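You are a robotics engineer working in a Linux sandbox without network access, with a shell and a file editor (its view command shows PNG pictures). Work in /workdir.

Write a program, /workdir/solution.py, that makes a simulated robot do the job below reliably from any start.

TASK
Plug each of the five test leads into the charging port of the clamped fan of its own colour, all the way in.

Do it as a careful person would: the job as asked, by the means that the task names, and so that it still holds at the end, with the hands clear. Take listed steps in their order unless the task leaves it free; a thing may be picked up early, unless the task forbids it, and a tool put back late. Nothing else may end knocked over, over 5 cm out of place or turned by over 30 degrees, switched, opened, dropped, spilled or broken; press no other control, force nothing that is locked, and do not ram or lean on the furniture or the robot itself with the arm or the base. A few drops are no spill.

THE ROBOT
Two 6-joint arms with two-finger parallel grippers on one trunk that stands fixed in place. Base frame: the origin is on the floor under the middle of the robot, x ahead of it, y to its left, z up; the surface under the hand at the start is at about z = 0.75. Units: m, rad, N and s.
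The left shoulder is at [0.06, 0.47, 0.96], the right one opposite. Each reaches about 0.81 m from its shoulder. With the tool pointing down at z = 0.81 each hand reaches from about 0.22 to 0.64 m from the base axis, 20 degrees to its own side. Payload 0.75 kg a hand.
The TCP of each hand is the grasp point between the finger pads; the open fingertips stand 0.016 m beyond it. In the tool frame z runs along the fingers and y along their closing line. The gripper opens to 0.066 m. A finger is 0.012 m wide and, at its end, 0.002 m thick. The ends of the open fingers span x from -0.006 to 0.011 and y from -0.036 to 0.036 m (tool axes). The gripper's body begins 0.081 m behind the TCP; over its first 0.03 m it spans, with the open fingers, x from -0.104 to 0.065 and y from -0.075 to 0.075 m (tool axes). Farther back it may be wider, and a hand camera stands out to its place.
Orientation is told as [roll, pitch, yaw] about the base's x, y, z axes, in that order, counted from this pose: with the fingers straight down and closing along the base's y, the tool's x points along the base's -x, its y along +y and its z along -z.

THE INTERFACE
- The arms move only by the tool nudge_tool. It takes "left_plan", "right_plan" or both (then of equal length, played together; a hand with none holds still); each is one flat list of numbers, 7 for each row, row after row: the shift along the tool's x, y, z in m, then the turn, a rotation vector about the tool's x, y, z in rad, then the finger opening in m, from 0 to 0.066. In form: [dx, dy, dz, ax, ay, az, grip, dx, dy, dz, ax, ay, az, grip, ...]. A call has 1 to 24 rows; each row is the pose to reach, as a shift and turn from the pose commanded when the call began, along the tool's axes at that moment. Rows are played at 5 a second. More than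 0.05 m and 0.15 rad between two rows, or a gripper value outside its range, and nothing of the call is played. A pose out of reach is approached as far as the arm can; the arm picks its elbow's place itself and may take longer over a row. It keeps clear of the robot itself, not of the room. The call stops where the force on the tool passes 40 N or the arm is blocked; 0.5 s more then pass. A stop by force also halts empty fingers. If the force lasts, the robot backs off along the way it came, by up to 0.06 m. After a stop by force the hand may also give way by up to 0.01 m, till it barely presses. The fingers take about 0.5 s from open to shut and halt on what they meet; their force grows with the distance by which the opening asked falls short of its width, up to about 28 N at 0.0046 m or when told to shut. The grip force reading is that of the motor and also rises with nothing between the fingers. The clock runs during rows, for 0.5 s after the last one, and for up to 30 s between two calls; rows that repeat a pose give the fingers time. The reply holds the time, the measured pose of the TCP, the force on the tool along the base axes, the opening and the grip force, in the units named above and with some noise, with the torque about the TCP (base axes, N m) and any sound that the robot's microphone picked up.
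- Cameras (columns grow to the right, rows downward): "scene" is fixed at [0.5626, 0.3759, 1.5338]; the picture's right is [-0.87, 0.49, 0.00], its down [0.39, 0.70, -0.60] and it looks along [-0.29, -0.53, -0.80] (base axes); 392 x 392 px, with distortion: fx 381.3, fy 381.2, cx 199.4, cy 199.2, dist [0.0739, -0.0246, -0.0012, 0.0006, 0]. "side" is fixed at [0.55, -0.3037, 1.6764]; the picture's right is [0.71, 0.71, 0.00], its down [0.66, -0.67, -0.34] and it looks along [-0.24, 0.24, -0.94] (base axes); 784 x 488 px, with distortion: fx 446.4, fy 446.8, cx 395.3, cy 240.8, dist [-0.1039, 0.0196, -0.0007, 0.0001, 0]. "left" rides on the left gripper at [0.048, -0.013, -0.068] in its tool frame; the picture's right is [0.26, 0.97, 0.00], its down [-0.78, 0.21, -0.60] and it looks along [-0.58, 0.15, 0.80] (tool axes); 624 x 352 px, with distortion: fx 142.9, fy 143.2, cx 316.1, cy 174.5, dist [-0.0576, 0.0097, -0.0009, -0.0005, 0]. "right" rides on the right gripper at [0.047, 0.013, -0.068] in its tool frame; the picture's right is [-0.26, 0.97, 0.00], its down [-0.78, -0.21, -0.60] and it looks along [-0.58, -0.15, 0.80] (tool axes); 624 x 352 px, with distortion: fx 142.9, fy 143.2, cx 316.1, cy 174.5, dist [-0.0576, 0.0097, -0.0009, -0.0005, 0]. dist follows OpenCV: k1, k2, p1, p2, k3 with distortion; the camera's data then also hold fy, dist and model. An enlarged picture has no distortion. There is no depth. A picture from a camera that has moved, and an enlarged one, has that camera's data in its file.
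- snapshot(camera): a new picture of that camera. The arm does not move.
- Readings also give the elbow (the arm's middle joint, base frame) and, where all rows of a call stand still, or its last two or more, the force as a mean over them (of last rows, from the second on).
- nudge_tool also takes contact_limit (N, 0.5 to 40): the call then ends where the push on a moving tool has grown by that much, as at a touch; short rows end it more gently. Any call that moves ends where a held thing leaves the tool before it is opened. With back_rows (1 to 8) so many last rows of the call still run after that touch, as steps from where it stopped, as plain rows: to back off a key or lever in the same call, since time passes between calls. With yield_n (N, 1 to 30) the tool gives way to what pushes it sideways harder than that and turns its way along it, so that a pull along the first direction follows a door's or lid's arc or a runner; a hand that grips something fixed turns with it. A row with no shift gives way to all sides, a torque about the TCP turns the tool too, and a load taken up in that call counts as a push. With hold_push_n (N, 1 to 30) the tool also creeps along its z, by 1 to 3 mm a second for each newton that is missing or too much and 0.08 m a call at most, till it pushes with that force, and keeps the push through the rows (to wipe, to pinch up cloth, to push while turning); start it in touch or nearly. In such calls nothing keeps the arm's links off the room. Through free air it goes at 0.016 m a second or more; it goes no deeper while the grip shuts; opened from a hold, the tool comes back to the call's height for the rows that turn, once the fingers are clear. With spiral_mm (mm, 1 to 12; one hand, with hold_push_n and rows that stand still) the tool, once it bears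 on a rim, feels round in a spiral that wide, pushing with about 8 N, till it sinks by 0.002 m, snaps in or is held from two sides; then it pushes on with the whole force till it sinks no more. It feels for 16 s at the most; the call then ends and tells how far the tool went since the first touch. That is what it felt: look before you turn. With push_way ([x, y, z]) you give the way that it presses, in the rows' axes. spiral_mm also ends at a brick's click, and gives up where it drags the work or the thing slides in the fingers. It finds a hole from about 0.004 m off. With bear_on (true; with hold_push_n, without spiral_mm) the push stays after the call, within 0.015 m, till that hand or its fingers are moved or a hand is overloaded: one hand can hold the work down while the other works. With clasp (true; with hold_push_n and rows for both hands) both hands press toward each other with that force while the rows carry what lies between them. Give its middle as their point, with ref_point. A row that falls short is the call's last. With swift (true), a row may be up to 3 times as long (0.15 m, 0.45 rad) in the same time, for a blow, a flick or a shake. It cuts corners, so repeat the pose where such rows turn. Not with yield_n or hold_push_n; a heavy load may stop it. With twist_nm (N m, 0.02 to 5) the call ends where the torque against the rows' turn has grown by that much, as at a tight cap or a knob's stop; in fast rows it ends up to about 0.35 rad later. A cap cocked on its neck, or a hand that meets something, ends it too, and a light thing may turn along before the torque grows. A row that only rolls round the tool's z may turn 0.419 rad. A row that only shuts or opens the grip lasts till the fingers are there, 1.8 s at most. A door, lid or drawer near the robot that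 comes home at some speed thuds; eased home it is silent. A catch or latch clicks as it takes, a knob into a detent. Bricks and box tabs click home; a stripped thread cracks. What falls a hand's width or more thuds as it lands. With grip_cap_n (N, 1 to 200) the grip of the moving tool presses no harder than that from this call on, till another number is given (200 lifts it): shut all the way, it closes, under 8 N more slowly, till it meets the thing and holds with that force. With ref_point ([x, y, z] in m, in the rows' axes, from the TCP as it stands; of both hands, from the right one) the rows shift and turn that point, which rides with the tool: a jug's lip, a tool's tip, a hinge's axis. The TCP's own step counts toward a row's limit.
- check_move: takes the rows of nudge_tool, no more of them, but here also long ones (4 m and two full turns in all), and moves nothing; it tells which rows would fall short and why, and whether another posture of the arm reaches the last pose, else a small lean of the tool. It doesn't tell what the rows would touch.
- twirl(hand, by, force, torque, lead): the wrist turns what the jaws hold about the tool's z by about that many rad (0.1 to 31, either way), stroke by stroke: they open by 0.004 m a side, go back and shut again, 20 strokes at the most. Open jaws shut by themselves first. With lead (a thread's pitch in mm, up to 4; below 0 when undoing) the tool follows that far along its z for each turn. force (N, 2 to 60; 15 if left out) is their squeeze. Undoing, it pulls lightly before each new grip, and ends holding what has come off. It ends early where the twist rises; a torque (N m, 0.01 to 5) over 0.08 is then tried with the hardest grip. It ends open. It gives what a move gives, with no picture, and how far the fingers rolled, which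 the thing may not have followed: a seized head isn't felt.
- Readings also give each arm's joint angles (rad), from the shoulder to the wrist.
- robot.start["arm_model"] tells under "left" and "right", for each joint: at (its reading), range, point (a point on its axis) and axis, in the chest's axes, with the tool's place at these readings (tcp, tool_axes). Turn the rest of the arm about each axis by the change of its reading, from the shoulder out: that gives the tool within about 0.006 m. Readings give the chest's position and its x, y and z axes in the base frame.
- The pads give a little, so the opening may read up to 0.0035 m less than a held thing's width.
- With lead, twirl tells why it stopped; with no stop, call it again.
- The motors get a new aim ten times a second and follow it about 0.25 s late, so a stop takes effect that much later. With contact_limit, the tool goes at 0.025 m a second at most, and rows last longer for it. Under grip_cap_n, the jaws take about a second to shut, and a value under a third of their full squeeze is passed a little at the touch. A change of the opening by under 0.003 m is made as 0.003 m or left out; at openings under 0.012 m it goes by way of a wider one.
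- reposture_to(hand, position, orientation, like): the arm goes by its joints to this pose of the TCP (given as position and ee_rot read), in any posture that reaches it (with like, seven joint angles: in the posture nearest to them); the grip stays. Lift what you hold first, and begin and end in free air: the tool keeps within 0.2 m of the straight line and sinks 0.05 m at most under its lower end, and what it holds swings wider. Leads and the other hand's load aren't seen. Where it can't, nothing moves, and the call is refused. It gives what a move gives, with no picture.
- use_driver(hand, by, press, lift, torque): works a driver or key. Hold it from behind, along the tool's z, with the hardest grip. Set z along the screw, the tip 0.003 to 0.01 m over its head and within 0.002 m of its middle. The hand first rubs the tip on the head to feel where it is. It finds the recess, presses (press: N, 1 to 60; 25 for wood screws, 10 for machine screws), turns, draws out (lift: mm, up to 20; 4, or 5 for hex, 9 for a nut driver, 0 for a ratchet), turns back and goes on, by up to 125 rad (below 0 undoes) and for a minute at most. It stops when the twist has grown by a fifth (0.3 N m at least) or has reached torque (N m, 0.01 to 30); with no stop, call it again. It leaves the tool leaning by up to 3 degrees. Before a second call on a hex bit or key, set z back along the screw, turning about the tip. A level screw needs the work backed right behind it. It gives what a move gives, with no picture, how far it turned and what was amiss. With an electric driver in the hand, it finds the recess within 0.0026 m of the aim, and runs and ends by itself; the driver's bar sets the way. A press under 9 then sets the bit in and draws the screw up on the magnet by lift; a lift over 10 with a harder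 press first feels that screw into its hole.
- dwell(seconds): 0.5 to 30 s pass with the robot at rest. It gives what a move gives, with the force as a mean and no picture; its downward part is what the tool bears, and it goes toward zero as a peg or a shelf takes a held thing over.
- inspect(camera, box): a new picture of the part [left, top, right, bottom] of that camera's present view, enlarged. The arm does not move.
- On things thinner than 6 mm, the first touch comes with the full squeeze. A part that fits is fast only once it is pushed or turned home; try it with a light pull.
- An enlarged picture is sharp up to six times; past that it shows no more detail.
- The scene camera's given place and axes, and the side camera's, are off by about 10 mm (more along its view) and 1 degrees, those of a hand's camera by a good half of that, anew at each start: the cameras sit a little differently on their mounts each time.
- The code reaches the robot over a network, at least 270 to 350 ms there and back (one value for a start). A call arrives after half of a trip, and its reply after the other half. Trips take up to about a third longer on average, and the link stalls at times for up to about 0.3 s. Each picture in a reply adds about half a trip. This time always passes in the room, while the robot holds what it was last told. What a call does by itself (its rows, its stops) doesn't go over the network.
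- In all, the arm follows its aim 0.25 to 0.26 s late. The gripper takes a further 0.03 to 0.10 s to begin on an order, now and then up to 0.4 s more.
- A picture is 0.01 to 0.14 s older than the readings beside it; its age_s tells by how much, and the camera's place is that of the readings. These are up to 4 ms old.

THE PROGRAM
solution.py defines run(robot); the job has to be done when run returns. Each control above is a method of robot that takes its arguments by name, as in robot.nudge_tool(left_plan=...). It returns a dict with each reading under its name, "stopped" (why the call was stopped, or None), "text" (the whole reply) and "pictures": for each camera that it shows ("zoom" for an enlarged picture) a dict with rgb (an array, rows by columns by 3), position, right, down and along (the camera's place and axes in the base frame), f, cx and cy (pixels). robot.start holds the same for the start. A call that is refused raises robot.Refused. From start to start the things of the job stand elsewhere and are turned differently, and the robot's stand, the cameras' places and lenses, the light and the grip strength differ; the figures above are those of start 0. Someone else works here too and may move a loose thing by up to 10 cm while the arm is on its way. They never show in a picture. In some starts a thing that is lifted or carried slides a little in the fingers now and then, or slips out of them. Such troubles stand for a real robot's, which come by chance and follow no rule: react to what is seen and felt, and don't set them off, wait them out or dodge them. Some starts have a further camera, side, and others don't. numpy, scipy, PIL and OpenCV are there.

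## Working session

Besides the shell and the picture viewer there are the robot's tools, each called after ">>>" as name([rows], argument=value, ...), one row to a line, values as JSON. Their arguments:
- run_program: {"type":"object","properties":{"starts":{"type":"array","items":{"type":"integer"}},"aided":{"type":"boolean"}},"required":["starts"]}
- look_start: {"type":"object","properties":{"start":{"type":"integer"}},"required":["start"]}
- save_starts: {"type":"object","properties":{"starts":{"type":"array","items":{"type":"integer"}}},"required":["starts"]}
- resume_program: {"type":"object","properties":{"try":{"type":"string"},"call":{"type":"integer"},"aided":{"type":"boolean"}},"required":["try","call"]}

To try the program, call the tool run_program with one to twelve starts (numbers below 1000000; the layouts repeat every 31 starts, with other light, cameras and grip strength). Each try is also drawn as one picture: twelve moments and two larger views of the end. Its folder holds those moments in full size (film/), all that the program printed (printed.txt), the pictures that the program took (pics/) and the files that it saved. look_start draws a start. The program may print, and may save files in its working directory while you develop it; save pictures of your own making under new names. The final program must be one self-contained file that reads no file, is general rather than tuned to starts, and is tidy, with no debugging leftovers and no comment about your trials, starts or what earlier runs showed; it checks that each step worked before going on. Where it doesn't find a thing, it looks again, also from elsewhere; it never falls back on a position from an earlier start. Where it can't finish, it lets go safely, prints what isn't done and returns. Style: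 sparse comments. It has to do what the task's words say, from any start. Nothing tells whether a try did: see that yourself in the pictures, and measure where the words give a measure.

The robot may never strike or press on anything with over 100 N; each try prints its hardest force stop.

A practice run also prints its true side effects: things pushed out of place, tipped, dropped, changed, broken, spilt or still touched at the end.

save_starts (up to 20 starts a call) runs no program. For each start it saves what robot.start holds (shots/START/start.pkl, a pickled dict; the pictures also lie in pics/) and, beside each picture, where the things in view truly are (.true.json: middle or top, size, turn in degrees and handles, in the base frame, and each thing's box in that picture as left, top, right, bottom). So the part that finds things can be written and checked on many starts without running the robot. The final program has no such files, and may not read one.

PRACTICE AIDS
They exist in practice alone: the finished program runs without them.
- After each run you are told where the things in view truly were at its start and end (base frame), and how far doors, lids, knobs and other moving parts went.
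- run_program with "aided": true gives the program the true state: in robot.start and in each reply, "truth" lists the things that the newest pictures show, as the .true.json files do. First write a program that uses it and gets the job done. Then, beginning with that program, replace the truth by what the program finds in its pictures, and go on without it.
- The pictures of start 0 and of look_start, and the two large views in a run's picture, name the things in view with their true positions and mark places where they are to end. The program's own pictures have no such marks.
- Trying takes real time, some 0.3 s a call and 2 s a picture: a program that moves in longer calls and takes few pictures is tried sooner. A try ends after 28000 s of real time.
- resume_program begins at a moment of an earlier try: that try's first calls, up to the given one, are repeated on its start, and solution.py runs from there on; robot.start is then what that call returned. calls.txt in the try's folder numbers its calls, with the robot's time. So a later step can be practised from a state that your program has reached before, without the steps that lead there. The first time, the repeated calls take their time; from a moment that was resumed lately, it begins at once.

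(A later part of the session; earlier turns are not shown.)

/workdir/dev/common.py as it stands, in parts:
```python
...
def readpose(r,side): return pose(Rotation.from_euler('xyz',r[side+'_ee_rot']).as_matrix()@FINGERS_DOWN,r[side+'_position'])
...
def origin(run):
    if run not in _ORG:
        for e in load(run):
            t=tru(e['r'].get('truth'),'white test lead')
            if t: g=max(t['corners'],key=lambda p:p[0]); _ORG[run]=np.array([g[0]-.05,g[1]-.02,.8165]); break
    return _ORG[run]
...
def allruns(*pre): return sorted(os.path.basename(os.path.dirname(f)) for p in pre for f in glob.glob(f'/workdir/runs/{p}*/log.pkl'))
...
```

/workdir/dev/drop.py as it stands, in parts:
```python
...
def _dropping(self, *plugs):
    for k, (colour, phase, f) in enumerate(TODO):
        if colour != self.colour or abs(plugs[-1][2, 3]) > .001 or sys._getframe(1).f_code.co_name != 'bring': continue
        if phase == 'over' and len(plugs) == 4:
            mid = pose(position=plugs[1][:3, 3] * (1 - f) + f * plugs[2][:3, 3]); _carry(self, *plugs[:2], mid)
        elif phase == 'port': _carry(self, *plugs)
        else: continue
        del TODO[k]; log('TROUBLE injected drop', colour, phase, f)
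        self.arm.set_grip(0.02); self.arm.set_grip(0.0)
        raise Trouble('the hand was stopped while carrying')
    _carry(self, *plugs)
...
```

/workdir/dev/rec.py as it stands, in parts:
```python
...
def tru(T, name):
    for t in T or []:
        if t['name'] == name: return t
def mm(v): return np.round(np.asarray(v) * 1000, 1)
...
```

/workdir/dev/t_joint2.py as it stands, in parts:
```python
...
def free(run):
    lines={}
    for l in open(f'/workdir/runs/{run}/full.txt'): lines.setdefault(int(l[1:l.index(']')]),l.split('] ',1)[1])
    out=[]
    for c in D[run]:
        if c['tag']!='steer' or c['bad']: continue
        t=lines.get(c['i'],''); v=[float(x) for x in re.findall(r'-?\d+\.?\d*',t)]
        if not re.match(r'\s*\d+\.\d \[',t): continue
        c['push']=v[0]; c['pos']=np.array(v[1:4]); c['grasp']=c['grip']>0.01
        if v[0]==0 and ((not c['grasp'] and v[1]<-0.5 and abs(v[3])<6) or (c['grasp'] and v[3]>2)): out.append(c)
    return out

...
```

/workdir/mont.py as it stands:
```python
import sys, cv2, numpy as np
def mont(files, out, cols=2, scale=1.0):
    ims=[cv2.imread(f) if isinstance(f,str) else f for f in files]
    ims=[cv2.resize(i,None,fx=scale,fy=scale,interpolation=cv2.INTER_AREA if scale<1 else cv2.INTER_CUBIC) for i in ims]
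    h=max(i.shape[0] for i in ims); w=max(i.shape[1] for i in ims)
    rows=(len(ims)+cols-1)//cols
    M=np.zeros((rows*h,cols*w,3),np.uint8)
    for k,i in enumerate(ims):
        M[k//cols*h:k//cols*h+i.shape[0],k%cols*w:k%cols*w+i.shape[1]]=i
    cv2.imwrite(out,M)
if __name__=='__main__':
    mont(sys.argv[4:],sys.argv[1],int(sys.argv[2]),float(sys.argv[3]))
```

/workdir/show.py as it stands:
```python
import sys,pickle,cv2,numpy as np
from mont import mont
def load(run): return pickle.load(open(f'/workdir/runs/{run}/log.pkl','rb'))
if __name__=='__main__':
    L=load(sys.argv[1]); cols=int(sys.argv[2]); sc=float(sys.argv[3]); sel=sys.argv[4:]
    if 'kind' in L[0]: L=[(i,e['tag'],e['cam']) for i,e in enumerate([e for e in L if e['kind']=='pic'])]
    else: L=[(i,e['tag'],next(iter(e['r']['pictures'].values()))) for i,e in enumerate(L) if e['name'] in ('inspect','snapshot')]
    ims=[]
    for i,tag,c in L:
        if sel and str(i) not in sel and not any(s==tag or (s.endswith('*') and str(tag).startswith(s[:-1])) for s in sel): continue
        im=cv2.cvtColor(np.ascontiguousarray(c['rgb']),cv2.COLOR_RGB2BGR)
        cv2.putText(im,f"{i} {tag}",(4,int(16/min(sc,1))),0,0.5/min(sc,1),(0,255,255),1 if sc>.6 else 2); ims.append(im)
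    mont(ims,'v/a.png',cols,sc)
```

>>> run_program(starts=[35,40,41,33,64,37], aided=true)

```text
start 35: the program ran to its end; ended at 1410 s after 780 calls; force stops 2, the hardest at 55 N; side effects: none; picture: runs/034_start35/film.png
truly, at the start (base frame, m): black test lead middle [0.401, 0.178, 0.753]; black plug middle [0.397, 0.153, 0.754], turned -87.0 degrees; pink test lead middle [0.409, 0.112, 0.753]; pink plug middle [0.419, 0.093, 0.754], turned -94.0 degrees; white test lead middle [0.411, 0.025, 0.753]; white plug middle [0.43, 0.001, 0.754], turned -95.0 degrees; blue test lead middle [0.415, -0.077, 0.753]; blue plug middle [0.444, -0.113, 0.754], turned -95.0 degrees; yellow test lead middle [0.412, -0.147, 0.753]; yellow plug middle [0.434, -0.167, 0.754], turned -84.0 degrees
truly, at the end (base frame, m): black test lead middle [0.421, 0.145, 0.793]; black plug middle [0.441, 0.08, 0.817], turned -90.0 degrees; pink test lead middle [0.433, 0.152, 0.778]; pink plug middle [0.441, 0.16, 0.816], turned -90.0 degrees; white test lead middle [0.423, -0.031, 0.768]; white plug middle [0.441, -0.08, 0.817], turned -90.0 degrees; blue test lead middle [0.417, -0.058, 0.753]; blue plug middle [0.445, -0.085, 0.754], turned -95.0 degrees; yellow test lead middle [0.46, -0.053, 0.756]; yellow plug middle [0.424, -0.023, 0.759], turned -169.0 degrees
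plan 0
blue lead: the hand was stopped while carrying
pink lead: the hand was stopped while carrying
blue lead: the plug is out of reach
pink lead: the plug is out of reach
blue lead: the plug is out of reach
blue lead: the plug is out of reach
blue lead: the plug was not found
blue lead: the plug is out of reach
blue lead: the plug is out of reach
yellow lead: the plug is out of reach
yellow lead: the hand was stopped on its way
yellow lead: the plug is out of reach
yellow lead: the hand was stopped on its way
yellow lead: the plug is out of reach
yellow lead: the plug is out of reach
yellow lead: the plug is out of reach
Not plugged in: yellow, blue

start 40: the program ran to its end; ended at 1487 s after 844 calls; force stops 0; side effects: none; picture: runs/034_start40/film.png
truly, at the start (base frame, m): black test lead middle [0.363, 0.166, 0.753]; black plug middle [0.389, 0.138, 0.754], turned -89.0 degrees; pink test lead middle [0.361, 0.097, 0.753]; pink plug middle [0.38, 0.069, 0.754], turned -94.0 degrees; white test lead middle [0.353, 0.021, 0.753]; white plug middle [0.355, -0.005, 0.754], turned -93.0 degrees; blue test lead middle [0.368, -0.045, 0.753]; blue plug middle [0.391, -0.062, 0.754], turned -91.0 degrees; yellow test lead middle [0.367, -0.122, 0.753]; yellow plug middle [0.391, -0.142, 0.754], turned -96.0 degrees
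truly, at the end (base frame, m): black test lead middle [0.369, 0.135, 0.785]; black plug middle [0.391, 0.08, 0.817], turned -90.0 degrees; pink test lead middle [0.38, 0.153, 0.779]; pink plug middle [0.391, 0.16, 0.817], turned -90.0 degrees; white test lead middle [0.373, -0.037, 0.779]; white plug middle [0.391, -0.08, 0.817], turned -90.0 degrees; blue test lead middle [0.372, -0.114, 0.773]; blue plug middle [0.39, -0.16, 0.816], turned -91.0 degrees; yellow test lead middle [0.392, -0.059, 0.771]; yellow plug middle [0.391, 0.0, 0.817], turned -90.0 degrees
plan 1
white lead: the hand was stopped while carrying
yellow lead: the hand was stopped while carrying
yellow lead: the plug is out of reach
yellow lead: the plug is out of reach
yellow lead: the plug was not found
yellow lead: the plug is out of reach
yellow lead: the plug was not found
All five leads are plugged in.

start 41: the program ran to its end; ended at 963 s after 554 calls; force stops 0; side effects: none; picture: runs/034_start41/film.png
truly, at the start (base frame, m): black test lead middle [0.356, 0.212, 0.753]; black plug middle [0.365, 0.172, 0.754], turned -95.0 degrees; pink test lead middle [0.346, 0.152, 0.753]; pink plug middle [0.32, 0.129, 0.754], turned -87.0 degrees; white test lead middle [0.366, 0.051, 0.753]; white plug middle [0.396, 0.023, 0.754], turned -86.0 degrees; blue test lead middle [0.364, -0.034, 0.753]; blue plug middle [0.389, -0.069, 0.754], turned -90.0 degrees; yellow test lead middle [0.349, -0.089, 0.753]; yellow plug middle [0.34, -0.117, 0.754], turned -95.0 degrees
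truly, at the end (base frame, m): black test lead middle [0.37, 0.183, 0.784]; black plug middle [0.391, 0.13, 0.816], turned -90.0 degrees; pink test lead middle [0.383, 0.201, 0.782]; pink plug middle [0.391, 0.21, 0.817], turned -90.0 degrees; white test lead middle [0.381, 0.059, 0.781]; white plug middle [0.402, 0.019, 0.766], turned -110.0 degrees; blue test lead middle [0.369, -0.056, 0.786]; blue plug middle [0.391, -0.11, 0.817], turned -90.0 degrees; yellow test lead middle [0.392, -0.009, 0.773]; yellow plug middle [0.39, 0.05, 0.815], turned -90.0 degrees
plan 2
black lead: the hand was stopped while carrying
yellow lead: the hand was stopped while carrying
white lead: the plug is out of reach
white lead: the plug is out of reach
white lead: the plug was not found
white lead: the plug is out of reach
white lead: the plug is out of reach
white lead: the plug was not found
white lead: the plug is out of reach
Not plugged in: white

start 33: the program ran to its end; ended at 582 s after 370 calls; force stops 0; side effects: none; picture: runs/034_start33/film.png
truly, at the start (base frame, m): black test lead middle [0.348, 0.163, 0.753]; black plug middle [0.333, 0.122, 0.754], turned -92.0 degrees; pink test lead middle [0.364, 0.099, 0.753]; pink plug middle [0.391, 0.093, 0.754], turned -91.0 degrees; white test lead middle [0.347, 0.015, 0.753]; white plug middle [0.327, -0.016, 0.754], turned -90.0 degrees; blue test lead middle [0.351, -0.059, 0.753]; blue plug middle [0.346, -0.089, 0.754], turned -95.0 degrees; yellow test lead middle [0.348, -0.14, 0.753]; yellow plug middle [0.334, -0.172, 0.754], turned -96.0 degrees
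truly, at the end (base frame, m): black test lead middle [0.37, 0.136, 0.789]; black plug middle [0.391, 0.08, 0.817], turned -90.0 degrees; pink test lead middle [0.379, 0.152, 0.778]; pink plug middle [0.391, 0.16, 0.817], turned -90.0 degrees; white test lead middle [0.369, -0.026, 0.784]; white plug middle [0.391, -0.08, 0.816], turned -90.0 degrees; blue test lead middle [0.371, -0.107, 0.791]; blue plug middle [0.391, -0.16, 0.817], turned -90.0 degrees; yellow test lead middle [0.391, -0.059, 0.775]; yellow plug middle [0.391, 0.0, 0.817], turned -90.0 degrees
plan 3
pink lead: the hand was stopped while carrying
yellow lead: the hand was stopped while carrying
All five leads are plugged in.

start 64: the program ran to its end; ended at 692 s after 433 calls; force stops 0; side effects: none; picture: runs/034_start64/film.png
truly, at the start (base frame, m): black test lead middle [0.348, 0.163, 0.753]; black plug middle [0.333, 0.122, 0.754], turned -92.0 degrees; pink test lead middle [0.364, 0.099, 0.753]; pink plug middle [0.391, 0.093, 0.754], turned -91.0 degrees; white test lead middle [0.347, 0.015, 0.753]; white plug middle [0.327, -0.016, 0.754], turned -90.0 degrees; blue test lead middle [0.351, -0.059, 0.753]; blue plug middle [0.346, -0.089, 0.754], turned -95.0 degrees; yellow test lead middle [0.348, -0.14, 0.753]; yellow plug middle [0.334, -0.172, 0.754], turned -96.0 degrees
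truly, at the end (base frame, m): black test lead middle [0.373, 0.126, 0.774]; black plug middle [0.39, 0.08, 0.816], turned -91.0 degrees; pink test lead middle [0.378, 0.151, 0.776]; pink plug middle [0.391, 0.16, 0.817], turned -90.0 degrees; white test lead middle [0.371, -0.023, 0.79]; white plug middle [0.391, -0.08, 0.817], turned -90.0 degrees; blue test lead middle [0.371, -0.105, 0.79]; blue plug middle [0.391, -0.16, 0.817], turned -90.0 degrees; yellow test lead middle [0.39, -0.06, 0.775]; yellow plug middle [0.391, 0.0, 0.817], turned -90.0 degrees
plan 4
pink lead: the hand was stopped while carrying
yellow lead: the hand was stopped while carrying
pink lead: the plug is out of reach
All five leads are plugged in.

start 37: the program ran to its end; ended at 611 s after 381 calls; force stops 0; side effects: none; picture: runs/034_start37/film.png
truly, at the start (base frame, m): black test lead middle [0.356, 0.219, 0.753]; black plug middle [0.366, 0.188, 0.754], turned -91.0 degrees; pink test lead middle [0.351, 0.161, 0.753]; pink plug middle [0.342, 0.137, 0.754], turned -97.0 degrees; white test lead middle [0.348, 0.082, 0.753]; white plug middle [0.326, 0.061, 0.754], turned -94.0 degrees; blue test lead middle [0.368, -0.033, 0.753]; blue plug middle [0.4, -0.062, 0.754], turned -85.0 degrees; yellow test lead middle [0.347, -0.107, 0.753]; yellow plug middle [0.331, -0.142, 0.754], turned -83.0 degrees
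truly, at the end (base frame, m): black test lead middle [0.37, 0.182, 0.784]; black plug middle [0.391, 0.13, 0.816], turned -90.0 degrees; pink test lead middle [0.379, 0.2, 0.783]; pink plug middle [0.391, 0.21, 0.817], turned -90.0 degrees; white test lead middle [0.374, 0.021, 0.792]; white plug middle [0.391, -0.03, 0.817], turned -90.0 degrees; blue test lead middle [0.369, -0.054, 0.786]; blue plug middle [0.391, -0.11, 0.816], turned -90.0 degrees; yellow test lead middle [0.39, -0.01, 0.777]; yellow plug middle [0.391, 0.05, 0.817], turned -90.0 degrees
plan 5
pink lead: the hand was stopped while carrying
yellow lead: the hand was stopped while carrying
All five leads are plugged in.
```

```bash
cd /workdir; cat > dev/t_drop.py <<'E'
from dev.common import *
import re
for run in allruns(*sys.argv[1:]):
    L=load(run); print('==',run); lines=open(f'runs/{run}/full.txt').read().split('\n'); on=0
    for l in lines:
        if not l: continue
        n=int(l[1:l.index(']')]); t=l.split('] ',1)[1]
        if 'injected' in t:
            col=t.split()[3]; on=9; e=next(e for e in L[n+3:] if tru(e['r'].get('truth'),col+' plug') and e['name']=='inspect'); tt=tru(e['r']['truth'],col+' plug')
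            print('\n',n,t[17:],'-> true',mm(np.array(tt['centre'])-origin(run)).round(),tt['yaw']+90,tt.get('tilt'),end=' | ')
        elif on and re.match(r' *(seen|lying|TROUBLE|pick|push|!)',t) and 'carrying' not in t:
            print(n,re.sub(r' +',' ',t).replace('the plug is ','')[:52],end='; '); on-=1
            if t.startswith('push True'): on=0
    print()
E
python3 -m dev.t_drop 034
```

```text
== 034_start33

 235 drop pink port 0 -> true [-32. 147. -54.] 6.0 75 | 243  seen pink 0.96 [-28.5 150. ] -0.2; 250 lying 0.89 [ -53.5 -221.9 -0.5] [0. 0. 0.]; 257 pick [-0.2 -0.5 0.7] 0.0112; 
 261 drop yellow port 0 -> true [-27. -34. -54.] -22.0 54 | 269  seen yellow 0.87 [-31.5 -22.5] -0.79; 275 lying 0.43 [-30. -34.5 3.1] [ 0.34 -0.03 -0.76]; 280 lying 0.34 [-45.5 -38.2 1. ] [ 0.75 -0.01 2.71]; 282 lying 0.48 [-35.9 -38.7 2.8] [ 0.49 0.08 -0.39]; 289 pick [-2.3 -1. 2.8] 0.0112; 309  ! steer heard: snap; 310 push True [8.1 0.4 0.1] heard: snap sighted; 
== 034_start35

 100 drop blue port 0 -> true [ -26. -155.  -60.] -23.0 87 | 108  seen blue 0.88 [ -19.5 -159. ] -0.39; 113 lying 0.97 [-21.9 0.1 -0.1] [-0.01 0.01 -0.08]; 121 pick [-0.1 -0.2 0. ] 0.0112; 139  ! steer heard: snap; 140 push True [ 7.2 -0.8 -0.4] heard: snap sighted; 
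 223 drop pink over 0.5 -> true [-24. 146. -60.] 29.0 80 | 231  seen pink 0.86 [-16.5 150. ] 0.79; 238 lying 0.96 [ -50. -220.5 -0.3] [-0. -0.01 -0.43]; 245 pick [-0.6 0.4 0.9] 0.0112; 266  ! steer heard: snap; 267 push True [ 7.5 -0.2 0.1] heard: snap sighted; 
== 034_start37

 243 drop pink over 0.25 -> true [-64.  55. -62.] -1.0 90 | 251  seen pink 0.97 [-66. 55.5] 0.0; 257 lying 0.96 [-62.8 55.1 -0.3] [ 0. 0. -0.01]; 265 pick [-0.9 -0.5 1.1] 0.0113; 283  ! steer heard: snap; 284 push True [ 6.9 0.3 -0.1] heard: snap sighted; 
 308 drop yellow over 0.62 -> true [ -71. -123.  -50.] -1.0 92 | 316  seen yellow 0.87 [ -78. -121.5] -0.2; 323 lying 0.92 [ -70.7 -122.6 12.1] [-0.37 -0.03 -0.01]; 329 lying 0.92 [ -70.4 -122.5 11.1] [-0.38 -0.03 -0. ]; 336 pick [-0. -0.8 2.2] 0.0113; 358  ! steer heard: snap; 359 push True [7.4 0.3 0.2] heard: snap sighted; 
== 034_start40

 138 drop white port 0 -> true [-31. -67. -62.] -4.0 90 | 146  seen white 0.98 [-33. -67.5] -0.2; 151 lying 0.95 [-31.2 -66.7 -0.1] [-0. 0. -0.06]; 159 pick [ 0. -0.1 0.5] 0.0113; 178  ! steer heard: snap; 179 push True [ 7. -0.3 -0.1] heard: snap sighted; 
 301 drop yellow over 0.45 -> true [ -49. -143.  -54.] -10.0 54 | 312  seen yellow 0.97 [ -48. -145.5] -0.39; 318 lying 0.24 [ -47.9 -144.7 0.1] [ 0. -0. 2.74]; 320 lying 0.26 [ -49.6 -142.8 1.9] [-0.5 -0.08 -0.37]; 331  seen yellow 0.79 [-61.5 -85.5] -0.79; 337 lying 0.05 [-53.8 -88.3 2. ] [-0.93 -0.04 2.74]; 339 lying 0.04 [-54.7 -91.6 -0.1] [-0. -0. -0.37]; 350  seen yellow 0.69 [ -48. -147.] -0.39; 356 lying 0.25 [ -50.6 -142.4 3.6] [-0.42 0.04 -0.35]; 358 lying 0.26 [ -49.6 -142.5 2.5] [-0.49 -0.01 -0.39]; 
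== 034_start41

 199 drop black port 0 -> true [-29. 105. -62.] 3.0 90 | 207  seen black 0.98 [-27. 106.5] 0.0; 212 lying 0.77 [-28.2 105.4 -0.3] [0.01 0.01 0.06]; 219 pick [ 0.3 -0.3 0.8] 0.0113; 238  ! steer heard: snap; 239 push True [ 7.4 0.4 -0.3] heard: snap sighted; 
 299 drop yellow over 0.8 -> true [-58. -99. -62.] -13.0 90 | 307  seen yellow 0.81 [-69. -96.] -0.39; 314 lying 0.87 [-56.6 -98.8 -0.8] [ 0.19 -0.01 -0.22]; 321 pick [0.7 0.6 2. ] 0.0115; 324  ! carry heard: pop; 340  ! steer heard: snap; 341 push True [7.3 0.8 0.1] heard: snap sighted; 
== 034_start64

 238 drop pink over 0.8 -> true [-58.  99. -50.] -18.0 43 | 246  seen pink 0.82 [-54. 102.] -1.37; 253 lying 0.9 [ -57.1 -225.5 -0.5] [-0. 0. -0.05]; 260 pick [0.6 0.2 1. ] 0.0112; 
 263 drop yellow over 0.25 -> true [ -70. -177.  -62.] -1.0 90 | 264  ! set_grip heard: thud; 271  seen yellow 0.99 [ -72. -177.] -0.2; 277 lying 0.91 [ -69.4 -178. -0.3] [ 0. 0.01 -0.03]; 284 pick [-0.7 0.4 0.8] 0.0112; 305  ! steer heard: snap; 306 push True [ 7.7 -0.2 0.3] heard: snap sighted; 
```

```bash
cd /workdir; grep -v "  0.0 \[\| [0-9]*\.[05] \[\|held\|sight\|seated" runs/034_start35/full.txt | awk -F']' '{n=substr($1,2)+0} n>=108&&n<=640' | cut -c1-100 | sed 's/  */ /g; s/TROUBLE/T/; s/the plug is //' | head -90 | paste - - | cut -c1-170
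```

```text
[108] seen blue 0.88 [ -19.5 -159. ] -0.39	[108] plan 1.78 white pink>17 black pink yellow blue
[108] TAKE white right pitch 0.35 to [ 6.5 -80. 0. ]	[113] lying 0.97 [-21.9 0.1 -0.1] [-0.01 0.01 -0.08]
[121] pick [-0.1 -0.2 0. ] 0.0112	[139] ! steer heard: snap
[145] plan 1.78 pink>17 black pink yellow blue	[145] TAKE pink left pitch 0.35 to [-37.5 17. -62.2]
[149] lying 0.86 [-33.4 93. -0.3] [ 0.01 0.01 -0.07]	[157] pick [ 0.1 -0.1 0.8] 0.0112
[169] plan 0.2 black pink yellow blue	[169] TAKE black left pitch 0.35 to [ 6.5 80. 0. ]
[175] lying 0.97 [-55. 153.2 -0.9] [ 0.02 -0.02 0.05]	[182] pick [-0.8 -0.9 1.4] 0.0112
[201] ! steer heard: snap	[207] plan 0.2 pink yellow blue
[207] TAKE pink left pitch 0.45 to [ 6.5 160. 0. ]	[213] lying 0.89 [-51.7 19.1 -0.4] [-0. -0.01 -0.44]
[220] pick [-0.1 0.3 0.5] 0.0112	[223] T injected drop pink over 0.5
[225] T pink the hand was stopped while carrying	[231] seen pink 0.86 [-16.5 150. ] 0.79
[231] plan 0.11 yellow blue pink	[231] TAKE yellow right pitch 0.35 to [6.5 0. 0. ]
[238] lying 0.96 [ -50. -220.5 -0.3] [-0. -0.01 -0.43]	[245] pick [-0.6 0.4 0.9] 0.0112
[266] ! steer heard: snap	[272] plan 0.01 blue pink
[272] TAKE blue right pitch 0.45 to [ 6.5 -160. 0. ]	[281] seen blue 0.9 [ -7.5 -85.5] 0.2
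[281] plan 0.01 blue pink	[281] T blue out of reach
[294] seen blue 0.8 [-25.5 -40.5] 0.0	[294] plan 0.11 pink blue
[294] TAKE pink left pitch 0.55 to [ 6.5 160. 0. ]	[299] lying 0.49 [-22.2 149.7 -0.7] [ 0. -0.04 -2.74]
[299] plan 0.11 pink blue	[299] T pink out of reach
[300] ! travel heard: pop	[313] seen pink 0.79 [-25.5 150. ] 0.39
[313] plan 0.12 blue pink	[313] TAKE blue right pitch 0.65 to [ 6.5 -160. 0. ]
[320] lying 0.11 [-12.4 -45.1 0.5] [-0.74 0.14 -0.37]	[322] lying 0.15 [-13.9 -41.9 3. ] [ 0.29 -0.16 2.8 ]
[334] seen blue 0.79 [-45. -81.] -0.2	[334] plan 0.02 blue pink
[334] TAKE blue right pitch 0.35 to [ 6.5 -160. 0. ]	[341] lying 0.17 [-31.4 -82.8 13.6] [-0.1 0.02 0.06]
[343] lying 0.17 [-31.4 -82.5 15.8] [-0.12 0.07 0.05]	[355] seen blue 0.65 [-55.5 -33. ] 0.59
[355] plan 0.12 blue pink	[355] TAKE blue right pitch 0.25 to [ 6.5 -160. 0. ]
[362] lying 0.06 [-62.6 -40.3 -0.2] [-0. -0.01 -2.69]	[364] lying 0.08 [-60.7 -38.6 1.3] [-1.23 0.12 -2.81]
[376] seen blue 0.67 [-69. -37.5] 0.79	[376] plan 0.12 blue pink
[376] TAKE blue right pitch 0.25 to [ 6.5 -160. 0. ]	[383] lying 0.06 [-66.5 -42.6 -0. ] [-0. 0.01 0.48]
[385] lying 0.05 [-62.5 -40.7 -0. ] [ 0. -0. -2.71]	[398] seen blue 0.66 [-12. -82.5] 0.0
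[398] plan 0.02 blue pink	[398] TAKE blue right pitch 0.75 to [ -37.5 -152. -62.2]
[402] lying 0.88 [ -5.6 -85.7 -0.5] [-0. 0.01 -0.12]	[402] plan 0.02 blue pink
[402] T blue out of reach	[414] seen blue 0.66 [-70.5 -79.5] -0.79
[414] plan 0.12 pink blue	[414] TAKE pink left pitch 0.25 to [ 6.5 160. 0. ]
[419] lying 0.47 [-27.7 157.5 -1.6] [0.21 0.02 0.52]	[431] pick [-1.9 -5.1 4.5] 0.0112
[451] ! steer heard: snap	[457] plan 0.1 blue
[457] TAKE blue right pitch 0.55 to [ 6.5 -160. 0. ]	[464] lying 0.02 [-74.8 -70.5 0. ] [-0. -0.01 2.48]
[466] lying 0.02 [-73.6 -70.9 -0.1] [ 0. -0. 2.64]	[479] seen blue 0.57 [-31.5 -85.5] -0.2
[479] plan 0.0 blue	[479] TAKE blue right pitch 0.65 to [ 6.5 -160. 0. ]
[486] lying 0.59 [-13.2 -84.4 1.5] [-0.5 0.06 -0.13]	[486] plan 0.0 blue
[486] T blue out of reach	[504] T blue the plug was not found
[507] seen blue 0.95 [-10.5 -85.5] 0.0	[507] plan 0.0 blue
[507] TAKE blue right pitch 0.75 to [ -37.5 -152. -62.2]	[509] lying 0.89 [ -5.8 -85.9 -0.5] [-0. 0.01 -0.12]
[509] plan 0.0 blue	[509] T blue out of reach
[521] seen blue 0.69 [-67.5 -37.5] 0.79	[521] plan 0.1 blue
```

```bash
cd /workdir; grep -n "!" runs/034_start35/full.txt | grep -v snap | cut -c1-200; awk -F']' '{n=substr($1,2)+0} n>=640' runs/034_start35/full.txt | grep -B3 "! travel" | cut -c1-150; python3 - <<'E'
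from dev.common import *
run='034_start35'; L=load(run)
for i in range(294,304):
    e=L[i]; s='left' if 'left_plan' in e['kw'] else 'right' if 'right_plan' in e['kw'] else e['kw'].get('camera')
    print(i,e['tag'],s,mm(readpose(e['r'],s)[:3,3]-origin(run)).round(),[(t['name'][:3],mm(np.array(t['centre'])-origin(run)).round().tolist()) for t in e['r'].get('truth') or [] if t['name'] in('yellow plug','black plug')])
E
python3 show.py 034_start35 4 0.6 281 294 299 303
```

```text
174:[300]    ! travel heard: pop
302:[617]    ! grasp heard: pop
350:[681]    ! travel stops so far: 1, the hardest at 42 N stopped in row 8 (right hand): the force on the tool passed its limit at 42 N (the readings are from after the stop); the commanded pose is n
357:[684]    ! travel stops so far: 2, the hardest at 55 N stopped in row 2 (right hand): the force on the tool passed its limit at 55 N (the readings are from after the stop); the commanded pose is n
376:[732]    ! steer heard: pop stops so far: 2, the hardest at 55 N
[679] lying 0.41 [-11.4  -3.    0.6] [-0.01  0.01  1.32]
[679] plan 0.0 yellow
[679] TAKE yellow right pitch 0.75 to [ -37.5 -160.   -62.2]
[681]    ! travel stops so far: 1, the hardest at 42 N stopped in row 8 (right hand): the force on the tool passed its limit at 42 N (the readings are
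--
[683] lying 0.39 [-25.1 -18.    5.6] [-0.04  0.06 -1.53]
[683] plan 0.0 yellow
[683] TROUBLE yellow the plug is out of reach
[684]    ! travel stops so far: 2, the hardest at 55 N stopped in row 2 (right hand): the force on the tool passed its limit at 55 N (the readings areTraceback (most recent call last):
  File "<stdin>", line 5, in <module>
  File "/workdir/dev/common.py", line 7, in readpose
    def readpose(r,side): return pose(Rotation.from_euler('xyz',r[side+'_ee_rot']).as_matrix()@FINGERS_DOWN,r[side+'_position'])
                                                                ~^^^^^^^^^^^^^^^^
KeyError: 'left_ee_rot'
```

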